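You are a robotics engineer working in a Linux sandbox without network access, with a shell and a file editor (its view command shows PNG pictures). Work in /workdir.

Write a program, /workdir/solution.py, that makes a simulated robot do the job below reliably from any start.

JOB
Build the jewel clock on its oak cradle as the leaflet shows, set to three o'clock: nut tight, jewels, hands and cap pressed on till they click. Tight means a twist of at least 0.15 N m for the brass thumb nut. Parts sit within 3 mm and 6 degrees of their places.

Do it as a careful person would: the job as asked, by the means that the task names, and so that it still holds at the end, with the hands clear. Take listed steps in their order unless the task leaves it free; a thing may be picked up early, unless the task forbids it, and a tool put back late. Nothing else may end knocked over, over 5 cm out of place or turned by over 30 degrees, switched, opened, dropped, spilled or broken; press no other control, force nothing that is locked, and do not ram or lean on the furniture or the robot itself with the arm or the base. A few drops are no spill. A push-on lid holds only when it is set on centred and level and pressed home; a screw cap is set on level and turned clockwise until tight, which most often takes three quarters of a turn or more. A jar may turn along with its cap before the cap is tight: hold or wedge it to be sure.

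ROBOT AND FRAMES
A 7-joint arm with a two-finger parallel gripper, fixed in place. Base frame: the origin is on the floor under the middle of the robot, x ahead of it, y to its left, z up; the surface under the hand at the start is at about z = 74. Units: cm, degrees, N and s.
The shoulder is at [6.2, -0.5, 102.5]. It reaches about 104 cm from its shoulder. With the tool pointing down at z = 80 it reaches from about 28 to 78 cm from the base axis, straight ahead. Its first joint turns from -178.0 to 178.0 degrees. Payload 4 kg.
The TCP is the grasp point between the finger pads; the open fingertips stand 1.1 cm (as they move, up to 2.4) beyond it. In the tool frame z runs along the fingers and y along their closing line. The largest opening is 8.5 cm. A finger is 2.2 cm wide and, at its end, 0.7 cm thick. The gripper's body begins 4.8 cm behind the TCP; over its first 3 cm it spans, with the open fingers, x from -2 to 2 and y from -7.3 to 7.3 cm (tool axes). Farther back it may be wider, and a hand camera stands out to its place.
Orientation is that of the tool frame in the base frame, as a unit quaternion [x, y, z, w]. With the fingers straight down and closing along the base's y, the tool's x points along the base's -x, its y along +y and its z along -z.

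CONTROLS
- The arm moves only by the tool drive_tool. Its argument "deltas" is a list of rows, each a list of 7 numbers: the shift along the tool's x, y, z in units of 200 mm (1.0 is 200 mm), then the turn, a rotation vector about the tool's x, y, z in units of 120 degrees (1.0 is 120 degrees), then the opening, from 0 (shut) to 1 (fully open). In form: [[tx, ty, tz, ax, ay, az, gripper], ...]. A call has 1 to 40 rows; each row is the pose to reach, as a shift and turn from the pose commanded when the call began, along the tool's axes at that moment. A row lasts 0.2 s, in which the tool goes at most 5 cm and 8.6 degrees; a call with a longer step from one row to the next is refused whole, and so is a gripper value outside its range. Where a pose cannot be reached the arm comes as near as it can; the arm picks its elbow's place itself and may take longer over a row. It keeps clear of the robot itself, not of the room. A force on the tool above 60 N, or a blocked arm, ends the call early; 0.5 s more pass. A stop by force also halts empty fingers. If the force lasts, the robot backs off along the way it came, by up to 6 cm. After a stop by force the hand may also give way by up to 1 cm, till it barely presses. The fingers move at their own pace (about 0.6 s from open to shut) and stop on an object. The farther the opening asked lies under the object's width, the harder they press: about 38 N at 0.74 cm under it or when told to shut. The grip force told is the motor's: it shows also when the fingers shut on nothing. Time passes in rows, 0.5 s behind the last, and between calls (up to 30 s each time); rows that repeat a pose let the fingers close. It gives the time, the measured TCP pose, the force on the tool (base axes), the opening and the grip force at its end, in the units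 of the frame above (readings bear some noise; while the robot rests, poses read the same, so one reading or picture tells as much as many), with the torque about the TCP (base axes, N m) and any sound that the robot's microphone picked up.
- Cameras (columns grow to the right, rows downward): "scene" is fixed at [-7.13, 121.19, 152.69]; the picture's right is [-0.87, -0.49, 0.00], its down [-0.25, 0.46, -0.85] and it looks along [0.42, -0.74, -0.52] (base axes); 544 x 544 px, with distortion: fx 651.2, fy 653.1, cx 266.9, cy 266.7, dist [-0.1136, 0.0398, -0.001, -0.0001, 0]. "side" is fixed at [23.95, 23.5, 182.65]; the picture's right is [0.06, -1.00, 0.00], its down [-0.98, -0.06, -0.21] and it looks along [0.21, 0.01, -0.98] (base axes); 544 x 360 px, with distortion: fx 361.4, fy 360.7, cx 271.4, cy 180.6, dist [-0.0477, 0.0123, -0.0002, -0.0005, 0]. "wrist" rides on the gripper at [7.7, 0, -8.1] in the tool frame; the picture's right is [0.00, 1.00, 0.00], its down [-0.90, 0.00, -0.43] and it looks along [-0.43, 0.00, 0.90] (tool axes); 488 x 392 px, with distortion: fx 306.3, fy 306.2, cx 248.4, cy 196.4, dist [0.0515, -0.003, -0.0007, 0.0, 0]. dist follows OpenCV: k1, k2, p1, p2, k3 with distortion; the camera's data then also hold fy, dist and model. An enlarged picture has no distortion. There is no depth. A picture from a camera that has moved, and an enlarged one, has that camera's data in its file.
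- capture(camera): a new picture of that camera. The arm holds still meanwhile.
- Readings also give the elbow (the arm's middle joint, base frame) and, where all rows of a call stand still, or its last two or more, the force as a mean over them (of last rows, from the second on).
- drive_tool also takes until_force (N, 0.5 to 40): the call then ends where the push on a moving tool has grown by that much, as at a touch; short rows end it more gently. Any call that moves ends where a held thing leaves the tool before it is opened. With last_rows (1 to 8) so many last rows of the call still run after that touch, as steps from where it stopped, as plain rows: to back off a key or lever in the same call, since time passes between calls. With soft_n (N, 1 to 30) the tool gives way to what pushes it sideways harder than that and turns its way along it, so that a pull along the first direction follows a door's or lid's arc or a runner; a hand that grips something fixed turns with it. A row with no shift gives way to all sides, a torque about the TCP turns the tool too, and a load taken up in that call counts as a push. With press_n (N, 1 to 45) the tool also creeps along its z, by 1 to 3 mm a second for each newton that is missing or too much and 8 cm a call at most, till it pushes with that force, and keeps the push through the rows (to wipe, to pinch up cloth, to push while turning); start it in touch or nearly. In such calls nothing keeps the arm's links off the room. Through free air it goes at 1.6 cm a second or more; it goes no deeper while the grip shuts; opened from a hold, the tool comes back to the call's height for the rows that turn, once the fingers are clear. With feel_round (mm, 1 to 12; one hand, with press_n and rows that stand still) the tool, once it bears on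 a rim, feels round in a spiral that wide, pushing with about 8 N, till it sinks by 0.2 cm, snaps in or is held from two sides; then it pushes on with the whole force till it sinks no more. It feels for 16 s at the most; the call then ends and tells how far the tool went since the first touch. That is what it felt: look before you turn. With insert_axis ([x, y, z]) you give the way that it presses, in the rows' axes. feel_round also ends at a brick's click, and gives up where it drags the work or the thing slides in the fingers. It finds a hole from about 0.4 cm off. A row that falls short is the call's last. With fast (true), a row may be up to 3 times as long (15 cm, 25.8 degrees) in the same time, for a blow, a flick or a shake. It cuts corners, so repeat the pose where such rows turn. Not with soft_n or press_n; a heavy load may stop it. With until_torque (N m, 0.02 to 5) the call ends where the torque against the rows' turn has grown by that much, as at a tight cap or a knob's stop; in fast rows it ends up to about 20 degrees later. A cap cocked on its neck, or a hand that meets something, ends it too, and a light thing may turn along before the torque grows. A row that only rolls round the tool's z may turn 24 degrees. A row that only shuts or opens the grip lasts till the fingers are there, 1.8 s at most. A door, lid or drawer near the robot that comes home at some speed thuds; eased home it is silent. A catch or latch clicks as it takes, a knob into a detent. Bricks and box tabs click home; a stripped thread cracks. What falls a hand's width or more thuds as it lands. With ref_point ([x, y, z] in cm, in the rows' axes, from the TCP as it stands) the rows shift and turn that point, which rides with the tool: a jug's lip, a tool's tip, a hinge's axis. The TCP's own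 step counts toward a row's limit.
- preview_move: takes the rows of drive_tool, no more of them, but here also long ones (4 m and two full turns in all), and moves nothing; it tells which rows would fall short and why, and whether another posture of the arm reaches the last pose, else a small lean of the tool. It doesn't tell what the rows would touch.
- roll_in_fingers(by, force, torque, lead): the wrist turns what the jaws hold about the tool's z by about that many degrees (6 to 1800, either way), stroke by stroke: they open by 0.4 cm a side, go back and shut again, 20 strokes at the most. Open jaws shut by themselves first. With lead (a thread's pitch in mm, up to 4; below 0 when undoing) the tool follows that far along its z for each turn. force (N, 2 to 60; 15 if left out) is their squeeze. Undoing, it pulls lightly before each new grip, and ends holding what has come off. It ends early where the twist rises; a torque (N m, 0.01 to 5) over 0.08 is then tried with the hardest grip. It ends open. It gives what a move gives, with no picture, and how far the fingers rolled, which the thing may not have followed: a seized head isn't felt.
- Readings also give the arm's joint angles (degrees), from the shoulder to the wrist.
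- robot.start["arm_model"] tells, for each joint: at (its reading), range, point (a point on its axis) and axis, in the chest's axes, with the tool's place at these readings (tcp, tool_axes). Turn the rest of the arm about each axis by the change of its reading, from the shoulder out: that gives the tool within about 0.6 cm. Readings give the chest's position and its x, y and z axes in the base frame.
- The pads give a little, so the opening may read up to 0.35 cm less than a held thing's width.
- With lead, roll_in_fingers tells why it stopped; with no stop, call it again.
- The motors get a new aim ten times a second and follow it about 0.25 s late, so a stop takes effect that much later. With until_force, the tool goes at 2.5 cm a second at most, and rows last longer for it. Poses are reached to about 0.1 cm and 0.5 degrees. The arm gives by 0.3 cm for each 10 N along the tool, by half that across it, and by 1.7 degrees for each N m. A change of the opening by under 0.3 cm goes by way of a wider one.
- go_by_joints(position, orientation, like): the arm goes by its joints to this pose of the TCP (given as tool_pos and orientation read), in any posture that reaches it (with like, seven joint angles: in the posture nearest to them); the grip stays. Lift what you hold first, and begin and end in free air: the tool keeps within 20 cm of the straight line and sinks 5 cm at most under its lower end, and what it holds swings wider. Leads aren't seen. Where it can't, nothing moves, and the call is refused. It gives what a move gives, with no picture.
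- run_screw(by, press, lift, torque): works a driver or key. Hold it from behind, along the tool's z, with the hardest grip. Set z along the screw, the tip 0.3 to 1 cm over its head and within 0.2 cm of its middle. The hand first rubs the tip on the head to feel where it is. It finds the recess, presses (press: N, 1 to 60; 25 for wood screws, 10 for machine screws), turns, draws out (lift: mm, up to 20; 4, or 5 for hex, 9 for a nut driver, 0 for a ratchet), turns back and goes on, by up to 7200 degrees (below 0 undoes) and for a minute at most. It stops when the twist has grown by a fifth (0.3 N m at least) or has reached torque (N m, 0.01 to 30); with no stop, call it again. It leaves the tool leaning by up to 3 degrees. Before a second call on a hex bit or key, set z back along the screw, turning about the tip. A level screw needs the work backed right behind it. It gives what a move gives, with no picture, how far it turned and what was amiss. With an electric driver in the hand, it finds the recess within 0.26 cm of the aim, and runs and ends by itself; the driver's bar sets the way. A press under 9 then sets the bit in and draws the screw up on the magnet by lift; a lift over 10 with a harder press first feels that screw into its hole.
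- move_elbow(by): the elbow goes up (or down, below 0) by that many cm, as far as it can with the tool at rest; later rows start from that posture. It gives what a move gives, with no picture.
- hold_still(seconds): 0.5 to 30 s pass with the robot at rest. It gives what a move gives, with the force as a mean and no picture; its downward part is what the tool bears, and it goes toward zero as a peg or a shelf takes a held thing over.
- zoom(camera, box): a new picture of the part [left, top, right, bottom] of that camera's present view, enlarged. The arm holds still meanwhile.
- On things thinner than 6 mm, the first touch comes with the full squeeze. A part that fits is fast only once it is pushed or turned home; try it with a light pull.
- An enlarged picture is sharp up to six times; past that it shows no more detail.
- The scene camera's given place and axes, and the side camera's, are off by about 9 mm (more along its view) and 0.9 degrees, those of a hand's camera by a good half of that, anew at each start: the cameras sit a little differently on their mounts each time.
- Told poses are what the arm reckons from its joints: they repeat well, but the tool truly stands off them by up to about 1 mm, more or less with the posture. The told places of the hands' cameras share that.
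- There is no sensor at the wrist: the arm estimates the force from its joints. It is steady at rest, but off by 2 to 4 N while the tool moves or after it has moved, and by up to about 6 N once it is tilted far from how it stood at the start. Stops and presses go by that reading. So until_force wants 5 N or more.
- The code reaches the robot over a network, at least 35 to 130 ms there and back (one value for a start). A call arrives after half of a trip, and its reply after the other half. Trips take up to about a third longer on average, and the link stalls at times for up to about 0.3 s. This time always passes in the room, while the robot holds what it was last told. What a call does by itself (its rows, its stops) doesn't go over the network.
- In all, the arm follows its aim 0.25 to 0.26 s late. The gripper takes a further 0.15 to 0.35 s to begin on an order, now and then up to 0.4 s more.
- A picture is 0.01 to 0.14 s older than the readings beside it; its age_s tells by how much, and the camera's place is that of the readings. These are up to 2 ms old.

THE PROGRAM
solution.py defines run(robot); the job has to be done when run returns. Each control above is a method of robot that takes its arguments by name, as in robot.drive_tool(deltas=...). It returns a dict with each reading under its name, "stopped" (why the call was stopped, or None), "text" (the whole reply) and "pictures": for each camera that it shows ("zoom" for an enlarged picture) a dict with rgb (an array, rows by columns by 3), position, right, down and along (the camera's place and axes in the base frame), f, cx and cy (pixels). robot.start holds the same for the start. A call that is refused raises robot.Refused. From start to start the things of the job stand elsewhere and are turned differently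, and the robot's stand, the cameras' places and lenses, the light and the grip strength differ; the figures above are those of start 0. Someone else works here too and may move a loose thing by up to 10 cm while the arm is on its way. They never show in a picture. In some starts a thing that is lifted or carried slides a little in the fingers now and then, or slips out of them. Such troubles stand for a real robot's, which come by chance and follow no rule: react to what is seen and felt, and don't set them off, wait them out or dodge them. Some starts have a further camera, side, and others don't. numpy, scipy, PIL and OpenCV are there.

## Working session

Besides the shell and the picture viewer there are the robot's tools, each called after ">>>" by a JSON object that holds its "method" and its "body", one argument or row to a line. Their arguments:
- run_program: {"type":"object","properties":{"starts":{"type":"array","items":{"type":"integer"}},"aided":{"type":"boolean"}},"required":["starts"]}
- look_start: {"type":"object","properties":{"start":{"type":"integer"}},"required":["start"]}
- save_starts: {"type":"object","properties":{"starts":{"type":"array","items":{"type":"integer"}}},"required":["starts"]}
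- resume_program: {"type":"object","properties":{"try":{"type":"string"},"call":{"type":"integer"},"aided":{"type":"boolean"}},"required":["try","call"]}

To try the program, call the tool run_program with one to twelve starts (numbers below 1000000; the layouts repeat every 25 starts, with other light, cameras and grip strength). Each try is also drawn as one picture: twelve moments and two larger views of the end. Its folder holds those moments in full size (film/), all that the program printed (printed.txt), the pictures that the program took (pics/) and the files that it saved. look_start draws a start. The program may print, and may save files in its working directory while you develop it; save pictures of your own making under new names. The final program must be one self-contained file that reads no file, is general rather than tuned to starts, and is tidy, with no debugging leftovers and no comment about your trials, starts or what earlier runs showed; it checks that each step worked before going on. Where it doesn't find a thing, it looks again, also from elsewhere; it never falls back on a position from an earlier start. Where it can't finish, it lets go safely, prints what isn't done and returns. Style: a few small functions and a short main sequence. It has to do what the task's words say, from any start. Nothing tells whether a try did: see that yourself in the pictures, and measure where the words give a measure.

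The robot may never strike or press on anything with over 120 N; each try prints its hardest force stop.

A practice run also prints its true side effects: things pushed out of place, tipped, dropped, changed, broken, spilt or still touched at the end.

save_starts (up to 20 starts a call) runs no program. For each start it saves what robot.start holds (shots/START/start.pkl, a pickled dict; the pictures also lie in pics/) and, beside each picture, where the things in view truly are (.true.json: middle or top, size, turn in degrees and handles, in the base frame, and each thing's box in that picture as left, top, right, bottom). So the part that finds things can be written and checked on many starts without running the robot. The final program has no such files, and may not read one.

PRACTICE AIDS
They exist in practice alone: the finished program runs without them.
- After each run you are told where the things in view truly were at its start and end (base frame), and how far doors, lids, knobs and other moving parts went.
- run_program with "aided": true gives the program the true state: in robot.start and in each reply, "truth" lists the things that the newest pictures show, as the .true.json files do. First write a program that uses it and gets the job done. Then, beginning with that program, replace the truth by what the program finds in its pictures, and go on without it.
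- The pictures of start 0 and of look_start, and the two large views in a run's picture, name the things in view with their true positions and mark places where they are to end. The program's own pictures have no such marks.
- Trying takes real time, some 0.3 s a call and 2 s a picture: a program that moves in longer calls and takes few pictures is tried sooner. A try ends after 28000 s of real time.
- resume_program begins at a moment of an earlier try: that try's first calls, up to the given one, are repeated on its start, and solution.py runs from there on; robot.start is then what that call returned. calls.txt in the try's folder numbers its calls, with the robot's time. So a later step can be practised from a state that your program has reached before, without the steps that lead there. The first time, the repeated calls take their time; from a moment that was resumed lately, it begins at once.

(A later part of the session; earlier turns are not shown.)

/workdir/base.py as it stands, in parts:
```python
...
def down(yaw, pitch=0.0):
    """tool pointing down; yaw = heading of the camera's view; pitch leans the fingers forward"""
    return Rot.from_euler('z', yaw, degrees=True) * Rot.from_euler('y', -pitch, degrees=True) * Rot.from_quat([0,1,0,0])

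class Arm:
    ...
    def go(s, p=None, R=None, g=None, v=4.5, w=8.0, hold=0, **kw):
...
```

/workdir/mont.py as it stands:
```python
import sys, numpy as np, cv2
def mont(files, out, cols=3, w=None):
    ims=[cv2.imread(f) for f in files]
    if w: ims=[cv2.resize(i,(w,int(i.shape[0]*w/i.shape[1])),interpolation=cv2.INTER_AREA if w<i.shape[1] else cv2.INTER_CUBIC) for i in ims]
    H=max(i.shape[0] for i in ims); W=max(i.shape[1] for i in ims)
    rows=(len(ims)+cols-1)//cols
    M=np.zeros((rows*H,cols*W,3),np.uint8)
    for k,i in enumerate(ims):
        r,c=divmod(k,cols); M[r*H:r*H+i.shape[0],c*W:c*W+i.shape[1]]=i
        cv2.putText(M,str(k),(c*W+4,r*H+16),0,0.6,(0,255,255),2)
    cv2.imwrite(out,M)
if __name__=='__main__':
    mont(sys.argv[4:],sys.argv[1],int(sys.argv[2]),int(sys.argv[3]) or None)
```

>>> {"method": "run_program", "body": {
  "starts": [0],
  "aided": true
}}

```text
start 0: the program ran to its end; ended at 4 s after 9 calls; force stops 0; side effects: none; picture: runs/003_start0/film.png
truly, at the start (base frame, cm): black clock movement middle [47.7, 58.7, 78.5], turned -95.0 degrees; red rubber ring middle [43.0, 44.0, 76.1], turned -90.0 degrees; cream clock face middle [62.9, 42.0, 75.7], turned 9.0 degrees; silver washer middle [43.0, 50.0, 76.1], turned -90.0 degrees; brass thumb nut middle [37.1, 55.9, 74.4], turned -55.0 degrees; red jewel middle [63.4, -15.9, 75.7], turned -130.0 degrees; orange jewel middle [47.7, -8.4, 75.7], turned -103.0 degrees; yellow jewel middle [37.0, 27.2, 74.8], turned -175.0 degrees; green jewel middle [69.9, -13.3, 75.7], turned -29.0 degrees; blue jewel middle [59.5, -15.9, 75.7], turned 106.0 degrees; purple jewel middle [41.3, 28.2, 75.7], turned -153.0 degrees; red jewel middle [55.0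, -17.2, 75.7], turned 173.0 degrees; orange jewel middle [48.3, 0.4, 75.7], turned -13.0 degrees; yellow jewel middle [35.7, 16.4, 74.8], turned 34.0 degrees; green jewel middle [35.5, 22.2, 74.8], turned -125.0 degrees; blue jewel middle [35.8, -1.5, 74.8], turned 3.0 degrees
truly, at the end (base frame, cm): black clock movement middle [47.7, 58.7, 78.5], turned -95.0 degrees; red rubber ring middle [43.0, 44.0, 76.1], turned -90.0 degrees; cream clock face middle [62.9, 42.0, 75.7], turned 9.0 degrees; silver washer middle [43.0, 50.0, 76.1], turned -90.0 degrees; brass thumb nut middle [37.1, 55.9, 74.4], turned -55.0 degrees; red jewel middle [63.4, -15.9, 75.7], turned -130.0 degrees; orange jewel middle [47.7, -8.4, 75.7], turned -103.0 degrees; yellow jewel middle [37.0, 27.2, 74.8], turned -175.0 degrees; green jewel middle [69.9, -13.3, 75.7], turned -29.0 degrees; blue jewel middle [59.5, -15.9, 75.7], turned 106.0 degrees; purple jewel middle [41.3, 28.2, 75.7], turned -153.0 degrees; red jewel middle [55.0, -17.2, 75.7], turned 173.0 degrees; orange jewel middle [48.3, 0.4, 75.7], turned -13.0 degrees; yellow jewel middle [35.7, 16.4, 74.8], turned 34.0 degrees; green jewel middle [35.5, 22.2, 74.8], turned -125.0 degrees; blue jewel middle [35.8, -1.5, 74.8], turned 3.0 degrees
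', 'chest axes', 'truth', 'pictures'])
taken
2.04 times; it has an f, cx and cy of its own {'position': array([ 49.64,  20.  , 107.22]), 'right': array([-0.0024,  1.    , -0.0016]), 'down': array([0.6384, 0.0027, 0.7697]), 'along': array([ 0.7697,  0.0008, -0.6384]), 'f': 623.4, 'cx': 11.4, 'cy': 0.7, 'age_s': 0.032, 'rgb': (392, 488, 3)}
[{'name': 'black clock movement', 'centre': [47.7, 58.7, 78.5], 'size': [5.6, 7.2, 7.2], 'yaw': -95.0, 'tilt': 0, 'foot_top_z': [74.9, 82.1]}, {'name': 'red rubber ring', 'centre': [43.0, 44.0, 76.1], 'size': [2.4, 2.4, 0.4], 'yaw': -90.0, 'tilt': 0, 'foot_top_z': [75.9, 76.3]}, {'name': 'cream clock face', 'centre': [62.9, 42.0, 75.7], 'size': [18.0, 19.8, 1.6], 'yaw': 9.0, 'tilt': 0, 'foot_top_z': [74.9, 76.5]}, {'name': 'silver washer', 'centre': [43.0, 50.0, 76.1], 'size': [2.8, 2.8, 0.4], 'yaw': -90.0, 'tilt': 0, 'foot_top_z': [75.9, 76.3]}, {'name': 'brass thumb nut', 'centre': [37.1, 55.9, 74.4], 'size': [2.4, 2.4, 0.8], 'yaw': -55.0, 'tilt': 0, 'foot_top_z': [74.0, 74.8]}, {'name': 'red jewel', 'centre': [63.4, -15.9, 75.7], 'size': [2.0, 2.0, 1.7], 'yaw': -130.0, 'tilt': 0, 'foot_top_z': [74.9, 76.6]}, {'name': 'orange jewel', 'centre': [47.7, -8.4, 75.7], 'size': [2.0, 2.0, 1.7], 'yaw': -103.0, 'tilt': 0, 'foot_top_z': [74.9, 76.6]}, {'name': 'yellow jewel', 'centre': [37.0, 27.2, 74.8], 'size': [2.0, 2.0, 1.7], 'yaw': -175.0, 'tilt': 0, 'foot_top_z': [74.0, 75.7]}, {'name': 'green jewel', 'centre': [69.9, -13.3, 75.7], 'size': [2.0, 2.0, 1.7], 'yaw': -29.0, 'tilt': 0, 'foot_top_z': [74.9, 76.6]}, {'name': 'blue jewel', 'centre': [59.5, -15.9, 75.7], 'size': [2.0, 2.0, 1.7], 'yaw': 106.0, 'tilt': 0, 'foot_top_z': [74.9, 76.6]}, {'name': 'purple jewel', 'centre': [41.3, 28.2, 75.7], 'size': [2.0, 2.0, 1.7], 'yaw': -153.0, 'tilt':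 0, 'foot_top_z': [74.9, 76.6]}, {'name': 'red jewel', 'centre': [55.0, -17.2, 75.7], 'size': [2.0, 2.0, 1.7], 'yaw': 173.0, 'tilt': 0, 'foot_top_z': [74.9, 76.6]}, {'name': 'orange jewel', 'centre': [48.3, 0.4, 75.7], 'size': [2.0, 2.0, 1.7], 'yaw': -13.0, 'tilt': 0, 'foot_top_z': [74.9, 76.6]}, {'name': 'yellow jewel', 'centre': [35.7, 16.4, 74.8], 'size': [2.0, 2.0, 1.7], 'yaw': 34.0, 'tilt': 0, 'foot_top_z': [74.0, 75.7]}, {'name': 'green jewel', 'centre': [35.5, 22.2, 74.8], 'size': [2.0, 2.0, 1.7], 'yaw': -125.0, 'tilt': 180, 'foot_top_z': [74.0, 75.7]}, {'name': 'blue jewel', 'centre': [35.8, -1.5, 74.8], 'size': [2.0, 2.0, 1.7], 'yaw': 3.0, 'tilt': 0, 'foot_top_z': [74.0, 75.7]}]
```

```bash
cd /workdir; ls -R runs/003_start0; head -c 2500 runs/003_start0/printed.txt | tail -c 100; grep -v "^\[{" runs/003_start0/printed.txt; cat runs/003_start0/calls.txt; python3 mont.py v/a.png 3 0 runs/003_start0/pics/00[1-9]*.png
```

```text
runs/003_start0:
calls.txt
film
film.png
pics
printed.txt
solution.py

runs/003_start0/film:
00_0s.png
01_0s.png
02_0s.png
03_0s.png
04_0s.png
05_0s.png
06_4s.png
07_4s.png
08_4s.png
09_4s.png
10_4s.png
11_4s.png

runs/003_start0/pics:
000_scene.json
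000_scene.png
000_side.json
000_side.png
000_wrist.json
000_wrist.png
002_wrist.json
002_wrist.png
004_wrist.json
004_wrist.png
005_zoom.json
005_zoom.png
006_zoom.json
006_zoom.png
007_zoom.json
007_zoom.png
008_zoom.json
008_zoom.png
009_zoom.json
009_zoom.png

elbow: [13.1, 22.0, 137.7]
joints allow a turn about the tool's z of: [20.0, -360.0]
chest positionclock: 2.2
tool_pos: [55.01, 20.07, 108.06]
orientation: [0.002, 0.985, -0.001, 0.173]
force: [2.0, -0.2, -1.6]
wrist_torque: [0.18, 0.25, -0.14]
grip_width: 8.53
gripper_force: 0.1
joint angles: [74.9, 32.4, 80.8, 84.6, -33.4, 69.7, -175.5]
elbow: [13.1, 22.0, 137.7]
joints allow a turn about the tool's z of: [20.0, -360.0]
chest position: [-0.0, 0.01, 102.49]
chest axes: [[1.0, 0.0001, 0.0], [-0.0001, 1.0, 0.0], [0.0, 0.0, 1.0]]
dict_keys(['stopped', 'text', 'clock', 'tool_pos', 'orientation', 'force', 'wrist_torque', 'grip_width', 'gripper_force', 'joint angles', 'elbow', "joints allow a turn about the tool's z of", 'chest position', 'chest axes', 'truth', 'pictures'])
taken
2.04 times; it has an f, cx and cy of its own {'position': array([ 49.64,  20.  , 107.22]), 'right': array([-0.0024,  1.    , -0.0016]), 'down': array([0.6384, 0.0027, 0.7697]), 'along': array([ 0.7697,  0.0008, -0.6384]), 'f': 623.4, 'cx': 11.4, 'cy': 0.7, 'age_s': 0.032, 'rgb': (392, 488, 3)}
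1 2.2 s drive_tool
2 2.2 s capture
3 3.2 s drive_tool
4 3.3 s capture
5 3.3 s zoom
6 3.4 s zoom
7 3.5 s zoom
8 3.6 s zoom
9 3.6 s zoom
```

View /workdir/v/a.png

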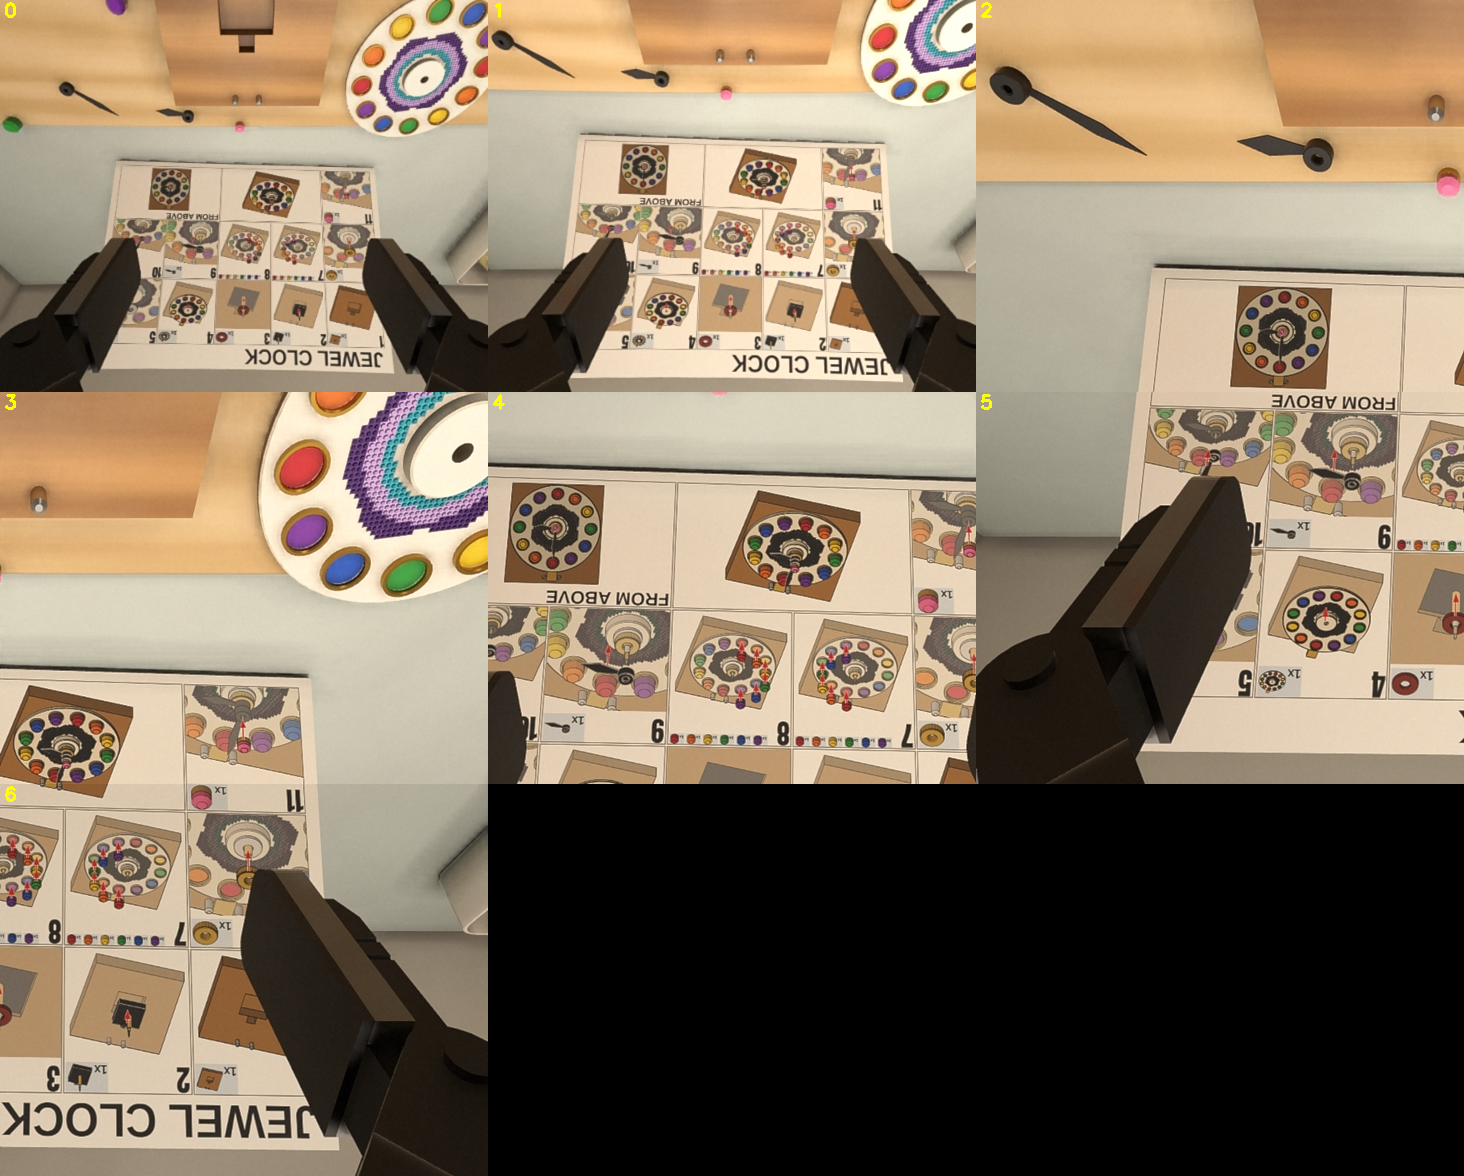

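View /workdir/runs/003_start0/film.png

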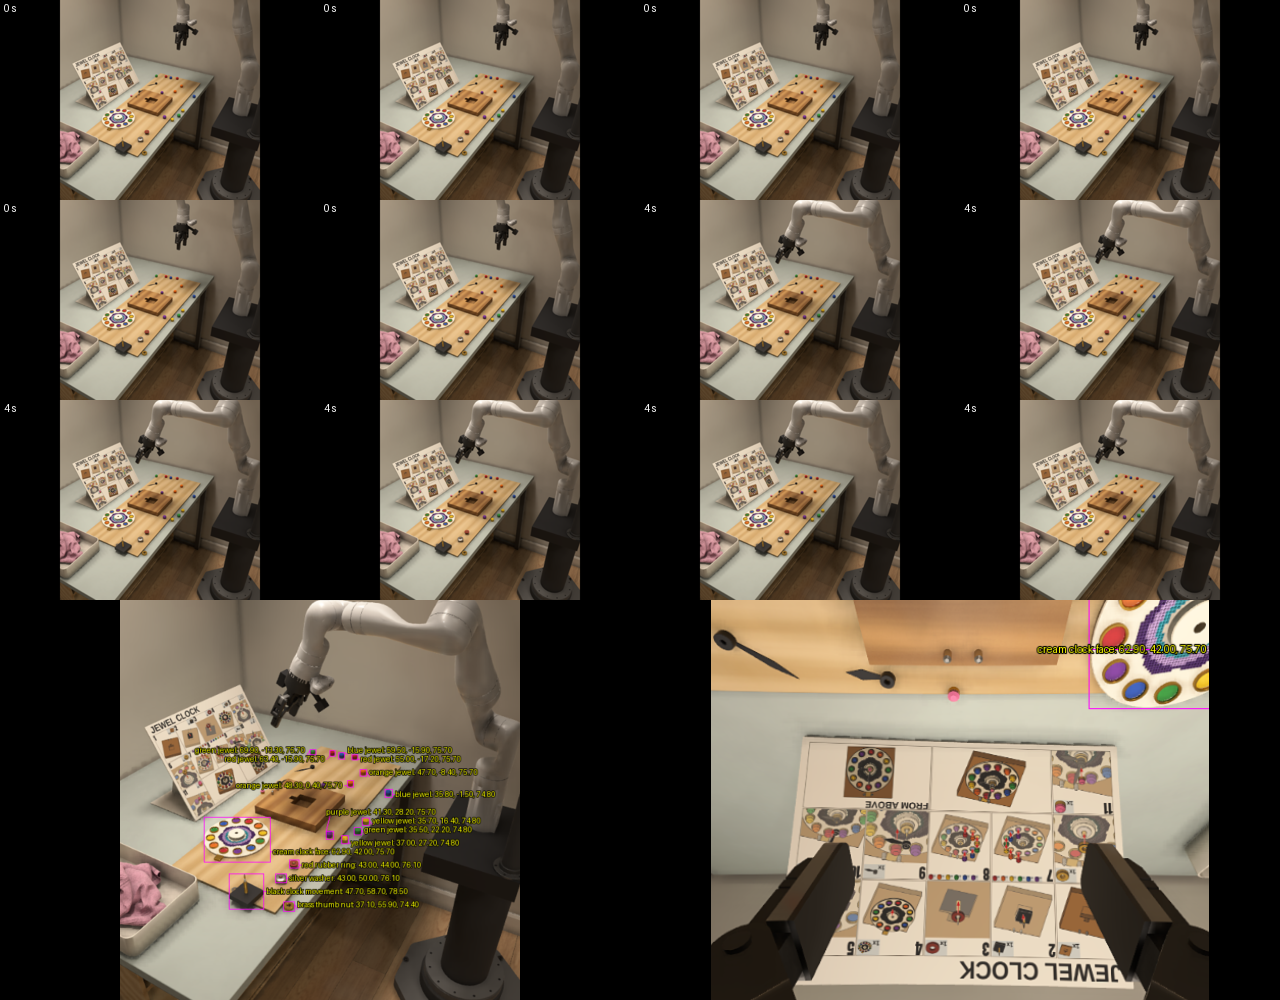

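```bash
cd /workdir; cat >> base.py <<'E'

def project(pic, P):
    P = np.atleast_2d(P) - pic['position']
    x = P@pic['right']/(P@pic['along']); y = P@pic['down']/(P@pic['along'])
    if 'dist' in pic:
        k1,k2,p1,p2,k3 = pic['dist']; r2=x*x+y*y; k=1+k1*r2+k2*r2*r2
        x,y = x*k+2*p1*x*y+p2*(r2+2*x*x), y*k+p1*(r2+2*y*y)+2*p2*x*y
    return np.c_[pic['cx']+pic['f']*x, pic['cy']+pic.get('fy',pic['f'])*y]
def zoom_at(robot, pic, P, half):
    u,v = project(pic,P)[0]
    d = (np.array(P)-pic['position'])@pic['along']; h = max(half/d*pic['f'], 33)
    w = h*488/392
    u=np.clip(u,w,488-w); v=np.clip(v,h,392-h)
    return robot.zoom(camera='wrist', box=[float(u-w),float(v-h),float(u+w),float(v+h)])['pictures']['zoom']
E
cat > x1.py <<'E'
def run(robot):
    a = Arm(robot)
    o=a.go([55,20,108], down(0,20))
    o=robot.capture(camera='wrist')
    for u,v in [(348,305),(297,305),(243,302),(188,302),(345,247),(296,246),(244,244),(195,243),(345,194),(271,194),(172,192)]:
        robot.zoom(camera='wrist', box=[u-41,v-33,u+41,v+33])
    o=a.go([55,5,108], down(0,20))
    o=robot.capture(camera='wrist')
    robot.zoom(camera='wrist', box=[210,210,330,340])
    robot.zoom(camera='wrist', box=[225,210,307,276])
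    robot.zoom(camera='wrist', box=[225,270,307,336])
E
cat base.py x1.py > solution.py
```

```text
(no output)
```

>>> {"method": "run_program", "body": {
  "starts": [0]
}}

```text
start 0: the program ran to its end; ended at 6 s after 18 calls; force stops 0; side effects: none; picture: runs/004_start0/film.png
truly, at the start (base frame, cm): black clock movement middle [47.7, 58.7, 78.5], turned -95.0 degrees; red rubber ring middle [43.0, 44.0, 76.1], turned -90.0 degrees; cream clock face middle [62.9, 42.0, 75.7], turned 9.0 degrees; silver washer middle [43.0, 50.0, 76.1], turned -90.0 degrees; brass thumb nut middle [37.1, 55.9, 74.4], turned -55.0 degrees; red jewel middle [63.4, -15.9, 75.7], turned -130.0 degrees; orange jewel middle [47.7, -8.4, 75.7], turned -103.0 degrees; yellow jewel middle [37.0, 27.2, 74.8], turned -175.0 degrees; green jewel middle [69.9, -13.3, 75.7], turned -29.0 degrees; blue jewel middle [59.5, -15.9, 75.7], turned 106.0 degrees; purple jewel middle [41.3, 28.2, 75.7], turned -153.0 degrees; red jewel middle [55.0, -17.2, 75.7], turned 173.0 degrees; orange jewel middle [48.3, 0.4, 75.7], turned -13.0 degrees; yellow jewel middle [35.7, 16.4, 74.8], turned 34.0 degrees; green jewel middle [35.5, 22.2, 74.8], turned -125.0 degrees; blue jewel middle [35.8, -1.5, 74.8], turned 3.0 degrees
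truly, at the end (base frame, cm): black clock movement middle [47.7, 58.7, 78.5], turned -95.0 degrees; red rubber ring middle [43.0, 44.0, 76.1], turned -90.0 degrees; cream clock face middle [62.9, 42.0, 75.7], turned 9.0 degrees; silver washer middle [43.0, 50.0, 76.1], turned -90.0 degrees; brass thumb nut middle [37.1, 55.9, 74.4], turned -55.0 degrees; red jewel middle [63.4, -15.9, 75.7], turned -130.0 degrees; orange jewel middle [47.7, -8.4, 75.7], turned -103.0 degrees; yellow jewel middle [37.0, 27.2, 74.8], turned -175.0 degrees; green jewel middle [69.9, -13.3, 75.7], turned -29.0 degrees; blue jewel middle [59.5, -15.9, 75.7], turned 106.0 degrees; purple jewel middle [41.3, 28.2, 75.7], turned -153.0 degrees; red jewel middle [55.0, -17.2, 75.7], turned 173.0 degrees; orange jewel middle [48.3, 0.4, 75.7], turned -13.0 degrees; yellow jewel middle [35.7, 16.4, 74.8], turned 34.0 degrees; green jewel middle [35.5, 22.2, 74.8], turned -125.0 degrees; blue jewel middle [35.8, -1.5, 74.8], turned 3.0 degrees
```

```bash
cd /workdir; python3 - <<'E'
import cv2,glob
from mont import mont
fs=sorted(glob.glob('runs/004_start0/pics/*zoom.png'))
out=[]
for k,f in enumerate(fs):
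    cv2.imwrite(f'v/t{k}.png',cv2.imread(f)[::-1,::-1]); out.append(f'v/t{k}.png')
mont(out,'v/a.png',4)
E
```

```text
(no output)
```

View /workdir/v/a.png

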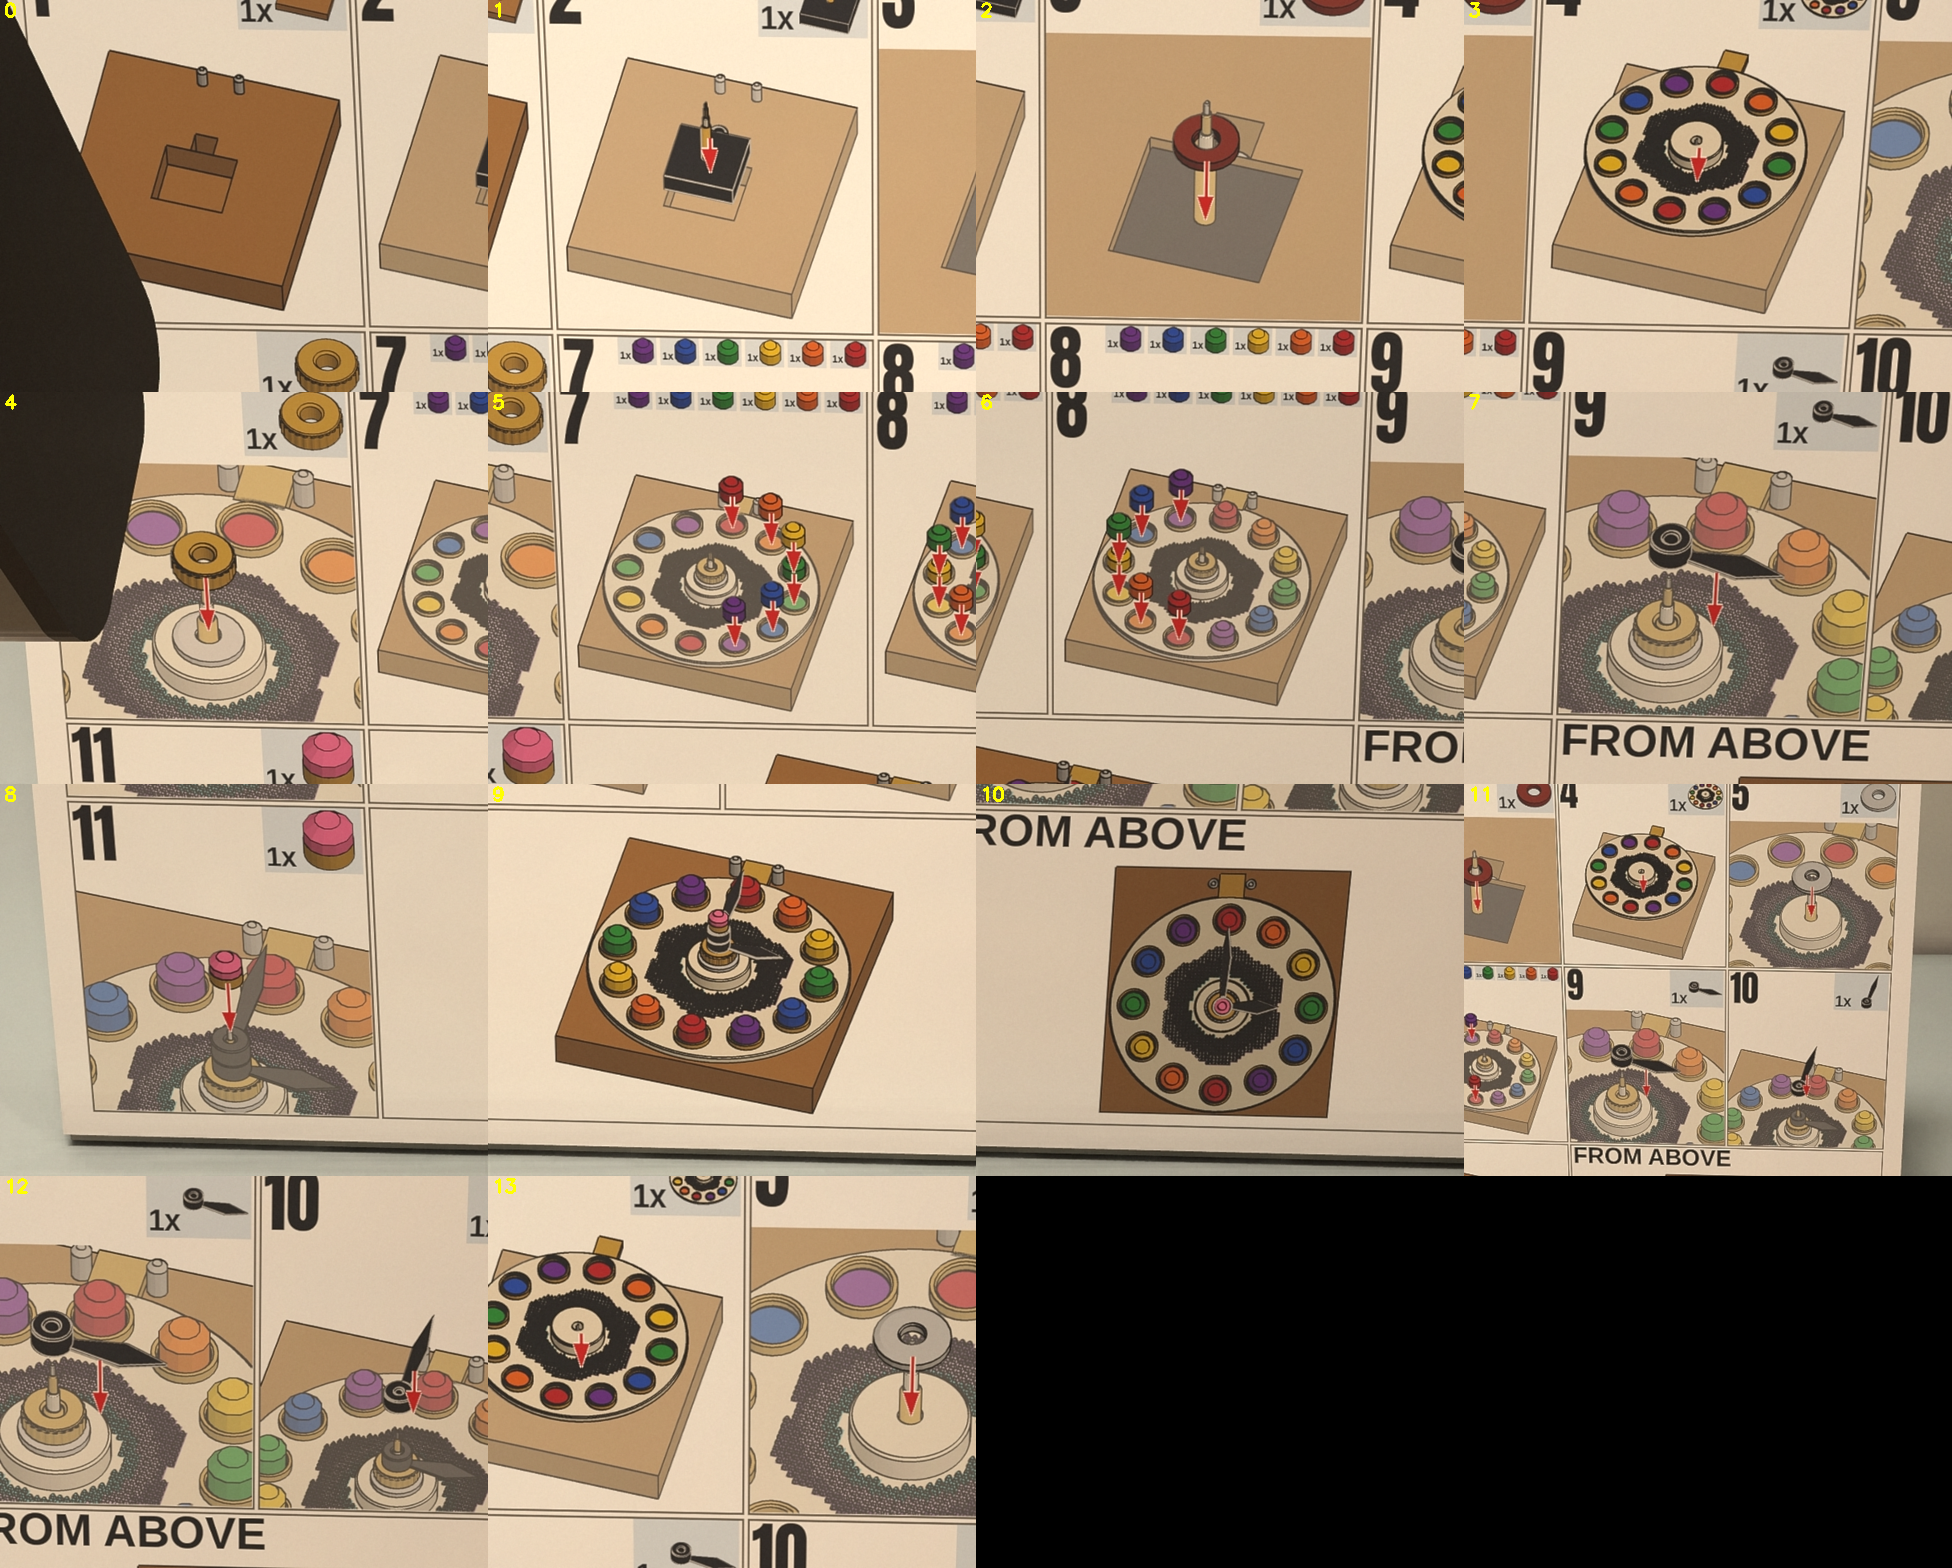

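```bash
cd /workdir; python3 - <<'E'
import json,pickle,numpy as np
for s in range(13):
    d=pickle.load(open(f'shots/{s}/start.pkl','rb'))
    T={}
    for c in d['pictures']:
        for t in json.load(open(f'shots/{s}/pics/000_{c}.true.json'))['things']:
            T[(t['name'],tuple(t['centre']))]=t
    print(s,d['tool_pos'],d['orientation'],d['joint angles'],list(d['pictures']),len(T), d['chest position'], d['arm_model']['point'][1])
    for t in T.values():
        if 'jewel' not in t['name'] or t['tilt']!=0: print('    ',t['name'],t['centre'],t['size'],t['yaw'],t['tilt'],t['foot_top_z'])
    r=[np.hypot(t['centre'][0]-6,t['centre'][1]) for t in T.values()]
    print('     r',min(r).round(),max(r).round(), sorted(set(t['foot_top_z'][0] for t in T.values() if 'jewel' in t['name'])))
E
```

```text
0 [48.87, -7.32, 103.84] [-0.002, 1.0, 0.0, 0.0] [18.1, 20.2, 39.9, 87.2, -13.1, 77.3, -156.9] ['scene', 'wrist', 'side'] 16 [-0.0, -0.0, 102.49] [6.17, -0.51, 0.0]
     black clock movement [47.7, 58.7, 78.5] [5.6, 7.2, 7.2] -95.0 0 [74.9, 82.1]
     red rubber ring [43.0, 44.0, 76.1] [2.4, 2.4, 0.4] -90.0 0 [75.9, 76.3]
     cream clock face [62.9, 42.0, 75.7] [18.0, 19.8, 1.6] 9.0 0 [74.9, 76.5]
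     silver washer [43.0, 50.0, 76.1] [2.8, 2.8, 0.4] -90.0 0 [75.9, 76.3]
     brass thumb nut [37.1, 55.9, 74.4] [2.4, 2.4, 0.8] -55.0 0 [74.0, 74.8]
     green jewel [35.5, 22.2, 74.8] [2.0, 2.0, 1.7] -125.0 180 [74.0, 75.7]
     r 30.0 72.0 [74.0, 74.9]
1 [19.3, 41.75, 107.6] [0.0, 1.0, 0.001, 0.0] [72.7, 17.4, 0.8, 80.1, -0.3, 82.5, 108.1] ['scene', 'wrist', 'side'] 16 [0.02, 0.02, 102.49] [6.51, -0.16, 0.0]
     black clock movement [22.6, 40.2, 78.5] [5.6, 7.2, 7.2] 161.0 0 [74.9, 82.1]
     red rubber ring [20.5, 47.4, 76.1] [2.4, 2.4, 0.4] -45.0 0 [75.9, 76.3]
     cream clock face [29.3, 61.8, 75.7] [18.0, 19.8, 1.6] -45.0 0 [74.9, 76.5]
     silver washer [16.3, 51.6, 76.1] [2.8, 2.8, 0.4] -45.0 0 [75.9, 76.3]
     brass thumb nut [8.9, 68.2, 74.4] [2.4, 2.4, 0.8] -174.0 0 [74.0, 74.8]
     blue jewel [47.7, 11.4, 75.0] [2.0, 2.0, 1.7] -48.0 90 [73.6, 76.3]
     r 42.0 75.0 [73.6, 74.9]
2 [15.28, 34.36, 109.63] [0.0, 1.0, 0.0, 0.0] [74.3, 6.0, -0.3, 90.8, 0.0, 83.2, 105.3] ['scene', 'wrist', 'side'] 16 [-0.01, -0.01, 102.49] [6.52, -0.15, 0.0]
     black clock movement [39.6, 26.5, 78.2] [5.6, 7.2, 7.2] -151.0 13 [73.8, 82.5]
     red rubber ring [27.6, 47.4, 76.1] [2.4, 2.4, 0.4] -45.0 0 [75.9, 76.3]
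     cream clock face [38.1, 58.2, 75.7] [18.0, 19.8, 1.6] 133.0 0 [74.9, 76.5]
     silver washer [23.3, 51.6, 76.1] [2.8, 2.8, 0.4] -45.0 0 [75.9, 76.3]
     brass thumb nut [30.5, 39.2, 75.3] [2.4, 2.4, 0.8] -56.0 0 [74.9, 75.7]
     yellow jewel [55.1, 9.3, 74.8] [2.0, 2.0, 1.7] -74.0 180 [74.0, 75.7]
     r 43.0 83.0 [74.0, 74.9]
3 [50.79, -2.47, 99.46] [-0.001, 1.0, 0.0, 0.0] [27.1, 25.4, 45.3, 90.4, -18.7, 72.0, -158.7] ['scene', 'wrist', 'side'] 16 [0.02, 0.01, 102.48] [6.24, -0.48, 0.0]
     black clock movement [47.3, 40.3, 78.5] [5.6, 7.2, 7.2] -117.0 0 [74.9, 82.1]
     red rubber ring [48.0, 49.0, 76.1] [2.4, 2.4, 0.4] -90.0 0 [75.9, 76.3]
     cream clock face [64.4, 53.0, 75.7] [18.0, 19.8, 1.6] -90.0 0 [74.9, 76.5]
     silver washer [48.0, 55.0, 76.1] [2.8, 2.8, 0.4] -90.0 0 [75.9, 76.3]
     brass thumb nut [51.6, 52.5, 75.3] [2.4, 2.4, 0.8] 154.0 0 [74.9, 75.7]
     orange jewel [40.6, 12.1, 74.8] [2.0, 2.0, 1.7] 136.0 180 [74.0, 75.7]
     r 37.0 79.0 [74.0, 74.9]
4 [7.49, 36.89, 109.17] [0.0, 1.0, 0.0, 0.0] [86.3, 7.9, -1.4, 89.5, 0.2, 82.6, 92.3] ['scene', 'wrist', 'side'] 16 [-0.01, 0.01, 102.48] [6.54, -0.03, 0.0]
     black clock movement [2.8, 67.3, 78.3] [5.6, 7.2, 7.2] -137.0 14 [74.0, 82.7]
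     red rubber ring [13.4, 54.4, 76.1] [2.4, 2.4, 0.4] -45.0 0 [75.9, 76.3]
     cream clock face [22.2, 68.9, 75.7] [18.0, 19.8, 1.6] -45.0 0 [74.9, 76.5]
     silver washer [9.2, 58.7, 76.1] [2.8, 2.8, 0.4] -45.0 0 [75.9, 76.3]
     brass thumb nut [-1.7, 73.5, 74.4] [2.4, 2.4, 0.8] -159.0 0 [74.0, 74.8]
     r 36.0 74.0 [74.0, 74.9]
5 [48.17, 25.15, 104.1] [0.0, 1.0, 0.0, 0.0] [18.8, 27.0, -19.7, 73.8, 8.9, 80.7, 142.1] ['scene', 'wrist', 'side'] 16 [0.01, -0.0, 102.49] [6.17, -0.51, 0.0]
     black clock movement [24.3, 53.3, 78.5] [5.6, 7.2, 7.2] -45.0 0 [74.9, 82.1]
     red rubber ring [17.0, 58.0, 76.1] [2.4, 2.4, 0.4] -45.0 0 [75.9, 76.3]
     cream clock face [25.0, 74.4, 75.7] [18.0, 19.8, 1.6] 40.0 0 [74.9, 76.5]
     silver washer [12.7, 62.2, 76.1] [2.8, 2.8, 0.4] -45.0 0 [75.9, 76.3]
     brass thumb nut [40.1, 66.7, 75.3] [2.4, 2.4, 0.8] -83.0 0 [74.9, 75.7]
     green jewel [53.4, 13.3, 75.0] [2.0, 2.0, 1.7] -43.0 90 [73.8, 76.1]
     orange jewel [62.1, 9.0, 75.0] [2.0, 2.0, 1.7] -131.0 90 [73.8, 76.1]
     r 44.0 79.0 [73.8, 74.0, 74.9]
6 [34.99, 34.08, 100.5] [-0.001, 1.0, 0.001, 0.001] [47.2, 21.0, -3.2, 88.2, 1.2, 70.7, 129.5] ['scene', 'wrist', 'side'] 16 [0.0, 0.01, 102.48] [6.39, -0.37, 0.0]
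     black clock movement [37.6, 21.6, 78.4] [5.6, 7.2, 7.2] -83.0 14 [73.9, 82.9]
     red rubber ring [43.0, 54.0, 76.1] [2.4, 2.4, 0.4] -90.0 0 [75.9, 76.3]
     cream clock face [61.5, 60.2, 75.7] [18.0, 19.8, 1.6] -101.0 0 [74.9, 76.5]
     silver washer [43.0, 60.0, 76.1] [2.8, 2.8, 0.4] -90.0 0 [75.9, 76.3]
     brass thumb nut [36.9, 53.6, 74.4] [2.4, 2.4, 0.8] 0.0 0 [74.0, 74.8]
     red jewel [34.9, 11.0, 74.8] [2.0, 2.0, 1.7] -138.0 180 [74.0, 75.7]
     yellow jewel [61.7, -14.3, 74.8] [2.0, 2.0, 1.7] 101.0 180 [74.0, 75.7]
     r 30.0 82.0 [74.0, 74.9]
7 [21.13, 46.85, 100.59] [0.0, 1.0, 0.0, 0.0] [71.7, 26.8, -0.4, 78.9, 0.2, 74.4, 107.9] ['scene', 'wrist', 'side'] 16 [-0.01, -0.0, 102.49] [6.51, -0.17, 0.0]
     black clock movement [32.8, 34.9, 78.5] [5.6, 7.2, 7.2] 132.0 0 [74.9, 82.1]
     red rubber ring [24.0, 50.9, 76.1] [2.4, 2.4, 0.4] -45.0 0 [75.9, 76.3]
     cream clock face [32.8, 65.3, 75.7] [18.0, 19.8, 1.6] -45.0 0 [74.9, 76.5]
     silver washer [19.8, 55.2, 76.1] [2.8, 2.8, 0.4] -45.0 0 [75.9, 76.3]
     brass thumb nut [36.1, 51.2, 75.3] [2.4, 2.4, 0.8] -125.0 0 [74.9, 75.7]
     green jewel [49.8, 14.4, 74.8] [2.0, 2.0, 1.7] 145.0 180 [74.0, 75.7]
     orange jewel [76.2, 9.1, 75.0] [2.0, 2.0, 1.7] 56.0 90 [73.6, 76.3]
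     r 44.0 77.0 [73.6, 74.0, 74.9]
8 [45.96, 1.25, 108.04] [0.0, 1.0, 0.0, 0.0] [-47.0, 38.9, -92.1, 84.7, 39.1, 95.4, 138.7] ['scene', 'wrist', 'side'] 16 [0.01, -0.0, 102.48] [5.61, -0.37, 0.0]
     black clock movement [41.9, 19.9, 78.2] [5.6, 7.2, 7.2] 134.0 13 [73.7, 82.8]
     red rubber ring [48.0, 29.0, 76.1] [2.4, 2.4, 0.4] -90.0 0 [75.9, 76.3]
     cream clock face [66.1, 31.7, 75.7] [18.0, 19.8, 1.6] -10.0 0 [74.9, 76.5]
     silver washer [48.0, 35.0, 76.1] [2.8, 2.8, 0.4] -90.0 0 [75.9, 76.3]
     brass thumb nut [56.5, 55.5, 74.4] [2.4, 2.4, 0.8] -149.0 0 [74.0, 74.8]
     r 34.0 75.0 [74.0, 74.9]
9 [21.17, 42.77, 100.15] [0.0, 1.0, 0.0, 0.0] [69.7, 22.0, -0.8, 87.3, 0.3, 70.7, 109.4] ['scene', 'wrist', 'side'] 16 [-0.01, 0.0, 102.46] [6.5, -0.19, 0.0]
     black clock movement [46.4, 25.6, 78.5] [5.6, 7.2, 7.2] -135.0 0 [74.9, 82.1]
     red rubber ring [17.0, 58.0, 76.1] [2.4, 2.4, 0.4] -45.0 0 [75.9, 76.3]
     cream clock face [25.7, 72.4, 75.7] [18.0, 19.8, 1.6] -45.0 0 [74.9, 76.5]
     silver washer [12.7, 62.2, 76.1] [2.8, 2.8, 0.4] -45.0 0 [75.9, 76.3]
     brass thumb nut [12.0, 67.8, 75.3] [2.4, 2.4, 0.8] 145.0 0 [74.9, 75.7]
     r 46.0 75.0 [74.0, 74.9]
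10 [5.44, 46.04, 103.09] [0.0, 1.0, 0.0, 0.0] [90.3, 21.6, -0.3, 82.2, 0.1, 76.1, 89.3] ['scene', 'wrist', 'side'] 16 [-0.01, 0.02, 102.49] [6.54, 0.0, 0.0]
     black clock movement [25.0, 46.8, 78.5] [5.6, 7.2, 7.2] 89.0 0 [74.9, 82.1]
     red rubber ring [20.5, 54.4, 76.1] [2.4, 2.4, 0.4] -45.0 0 [75.9, 76.3]
     cream clock face [31.0, 69.7, 75.7] [18.0, 19.8, 1.6] 60.0 0 [74.9, 76.5]
     silver washer [16.3, 58.7, 76.1] [2.8, 2.8, 0.4] -45.0 0 [75.9, 76.3]
     brass thumb nut [6.0, 73.4, 74.4] [2.4, 2.4, 0.8] 101.0 0 [74.0, 74.8]
     r 46.0 81.0 [74.9]
11 [44.84, -5.63, 104.88] [-0.001, 1.0, -0.001, -0.001] [-138.1, -41.0, -82.5, 90.7, -40.5, 94.4, -125.7] ['scene', 'wrist', 'side'] 16 [-0.01, -0.0, 102.49] [5.64, 0.4, 0.0]
     black clock movement [28.7, 30.7, 78.2] [5.6, 7.2, 7.2] 44.0 17 [73.9, 82.5]
     red rubber ring [27.6, 40.3, 76.1] [2.4, 2.4, 0.4] -45.0 0 [75.9, 76.3]
     cream clock face [36.3, 54.7, 75.7] [18.0, 19.8, 1.6] -45.0 0 [74.9, 76.5]
     silver washer [23.3, 44.5, 76.1] [2.8, 2.8, 0.4] -45.0 0 [75.9, 76.3]
     brass thumb nut [35.9, 28.6, 75.3] [2.4, 2.4, 0.8] -121.0 0 [74.9, 75.7]
     yellow jewel [35.0, 21.4, 74.8] [2.0, 2.0, 1.7] -38.0 180 [74.0, 75.7]
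     green jewel [41.6, 14.8, 74.8] [2.0, 2.0, 1.7] 121.0 180 [74.0, 75.7]
     r 36.0 80.0 [74.0, 74.9]
12 [30.55, 34.4, 101.43] [0.0, 1.0, 0.0, 0.001] [53.7, 17.3, -0.9, 91.7, 0.3, 70.9, 125.4] ['scene', 'wrist', 'side'] 16 [0.01, -0.01, 102.48] [6.43, -0.32, 0.0]
     black clock movement [30.7, 40.4, 78.5] [5.6, 7.2, 7.2] -125.0 0 [74.9, 82.1]
     red rubber ring [20.5, 54.4, 76.1] [2.4, 2.4, 0.4] -45.0 0 [75.9, 76.3]
     cream clock face [34.9, 68.7, 75.7] [18.0, 19.8, 1.6] -51.0 0 [74.9, 76.5]
     silver washer [16.3, 58.7, 76.1] [2.8, 2.8, 0.4] -45.0 0 [75.9, 76.3]
     brass thumb nut [24.2, 56.1, 75.3] [2.4, 2.4, 0.8] 69.0 0 [74.9, 75.7]
     yellow jewel [68.1, 50.0, 74.8] [2.0, 2.0, 1.7] 87.0 180 [74.0, 75.7]
     r 46.0 80.0 [74.0, 74.9]
```

```bash
cd /workdir; cat > x1.py <<'E'
def run(robot):
    a = Arm(robot)
    def look(P, half, yaw, pitch=0, d=20):
        R=down(yaw,pitch); P=np.array(P,float)
        cam=np.array([7.7,0,-8.1]); ax=np.array([-0.43,0,0.903]); dn=np.array([-0.903,0,-0.43])
        t=P-R.apply(cam+d*ax-0.1*d*dn)
        a.go([*a.p[:2],max(a.p[2],92)]); a.go([*t[:2],max(t[2],92)],R); a.go(t,R,hold=2)
        pic=robot.capture(camera='wrist')['pictures']['wrist']
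        zoom_at(robot,pic,P,half)
        print(P,t,a.last['joint angles'])
    look([48.3,0.4,75.7],2,0,15)
    look([35.5,22.2,74.8],2,30,15)
    look([37.1,55.9,74.4],2,50,15)
    look([43,47,76],4,50,25)
    look([47.7,58.7,78.5],6,50,25,24)
    look([47.7,58.7,80.5],2.5,50,35,24)
    look([62.9,42,75.7],9,30,0,26)
    look([62.9,42,75.7],3,30,25,22)
    look([62.9,49.5,75.7],3,30,25,20)
    look([56,19,77],6,0,0,22)
    look([66,19,77],3,0,15,22)
    look([70,19,75],2,0,20,20)
    look([68.5,11,75],3,0,20,20)
    look([66,-1,75],4,0,20,20)
E
cat base.py x1.py > solution.py
```

```text
(no output)
```

>>> {"method": "run_program", "body": {
  "starts": [0]
}}

```text
start 0: the program ran to its end; ended at 57 s after 70 calls; force stops 0; side effects: none; picture: runs/005_start0/film.png
truly, at the start (base frame, cm): black clock movement middle [47.7, 58.7, 78.5], turned -95.0 degrees; red rubber ring middle [43.0, 44.0, 76.1], turned -90.0 degrees; cream clock face middle [62.9, 42.0, 75.7], turned 9.0 degrees; silver washer middle [43.0, 50.0, 76.1], turned -90.0 degrees; brass thumb nut middle [37.1, 55.9, 74.4], turned -55.0 degrees; red jewel middle [63.4, -15.9, 75.7], turned -130.0 degrees; orange jewel middle [47.7, -8.4, 75.7], turned -103.0 degrees; yellow jewel middle [37.0, 27.2, 74.8], turned -175.0 degrees; green jewel middle [69.9, -13.3, 75.7], turned -29.0 degrees; blue jewel middle [59.5, -15.9, 75.7], turned 106.0 degrees; purple jewel middle [41.3, 28.2, 75.7], turned -153.0 degrees; red jewel middle [55.0, -17.2, 75.7], turned 173.0 degrees; orange jewel middle [48.3, 0.4, 75.7], turned -13.0 degrees; yellow jewel middle [35.7, 16.4, 74.8], turned 34.0 degrees; green jewel middle [35.5, 22.2, 74.8], turned -125.0 degrees;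 blue jewel middle [35.8, -1.5, 74.8], turned 3.0 degrees
truly, at the end (base frame, cm): black clock movement middle [47.7, 58.7, 78.5], turned -95.0 degrees; red rubber ring middle [43.0, 44.0, 76.1], turned -90.0 degrees; cream clock face middle [62.9, 42.0, 75.7], turned 9.0 degrees; silver washer middle [43.0, 50.0, 76.1], turned -90.0 degrees; brass thumb nut middle [37.1, 55.9, 74.4], turned -55.0 degrees; red jewel middle [63.4, -15.9, 75.7], turned -130.0 degrees; orange jewel middle [47.7, -8.4, 75.7], turned -103.0 degrees; yellow jewel middle [37.0, 27.2, 74.8], turned -175.0 degrees; green jewel middle [69.9, -13.3, 75.7], turned -29.0 degrees; blue jewel middle [59.5, -15.9, 75.7], turned 106.0 degrees; purple jewel middle [41.3, 28.2, 75.7], turned -153.0 degrees; red jewel middle [55.0, -17.2, 75.7], turned 173.0 degrees; orange jewel middle [48.3, 0.4, 75.7], turned -13.0 degrees; yellow jewel middle [35.7, 16.4, 74.8], turned 34.0 degrees; green jewel middle [35.5, 22.2, 74.8], turned -125.0 degrees; blue jewel middle [35.8, -1.5, 74.8], turned 3.0 degrees
[48.3  0.4 75.7] [46.37470673  0.4        86.3858075 ] [27.1, 21.8, 34.3, 126.1, -33.7, 23.9, -146.7]
[35.5 22.2 74.8] [33.83264712 21.23735337 85.4858075 ] [68.3, 18.0, 35.9, 135.7, -32.5, 16.7, -155.3]
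[37.1 55.9 74.4] [35.86244534 54.42513979 85.0858075 ] [86.4, 48.6, 43.7, 83.6, -40.8, 47.9, -162.7]
[43. 47. 76.] [40.58850853 44.12609638 86.1891424 ] [75.5, 35.3, 33.8, 107.8, -50.8, 23.7, -137.1]
[47.7 58.7 78.5] [43.46898345 53.65767082 91.54435737] [80.8, 42.6, 43.4, 84.7, -42.1, 41.8, -155.0]
[47.7 58.7 80.5] [42.07726531 51.99908574 92.20318104] [82.4, 35.5, 38.7, 100.5, -53.6, 22.3, -140.4]
[62.9 42.  75.7] [61.91948604 41.4339     92.196     ] [46.3, 71.2, 83.2, 20.2, -76.9, 105.2, -175.5]
[62.9 42.  75.7] [58.42528658 39.416523   87.31674989] [76.8, 70.3, 89.0, 87.8, -87.2, 71.2, -136.1]
[62.9 49.5 75.7] [59.65100633 47.62419263 85.8891424 ] [75.9, 74.5, 88.0, 72.7, -86.3, 70.5, -151.2]
[56. 19. 77.] [56.2266 19.     89.712 ] [57.6, 65.9, 90.7, 81.9, -66.3, 93.9, -154.9]
[66. 19. 77.] [62.92877109 19.         89.3374975 ] [59.4, 68.1, 92.6, 85.6, -75.2, 80.8, -152.4]
[70. 19. 75.] [67.15070356 19.         85.47734441] [57.7, 73.0, 90.4, 85.0, -82.4, 74.1, -151.3]
[68.5 11.  75. ] [65.65070356 11.         85.47734441] [53.1, 70.5, 89.8, 93.7, -83.9, 73.3, -137.6]
[66. -1. 75.] [63.15070356 -1.         85.47734441] [42.2, 66.7, 88.1, 101.5, -85.1, 73.4, -118.8]
```

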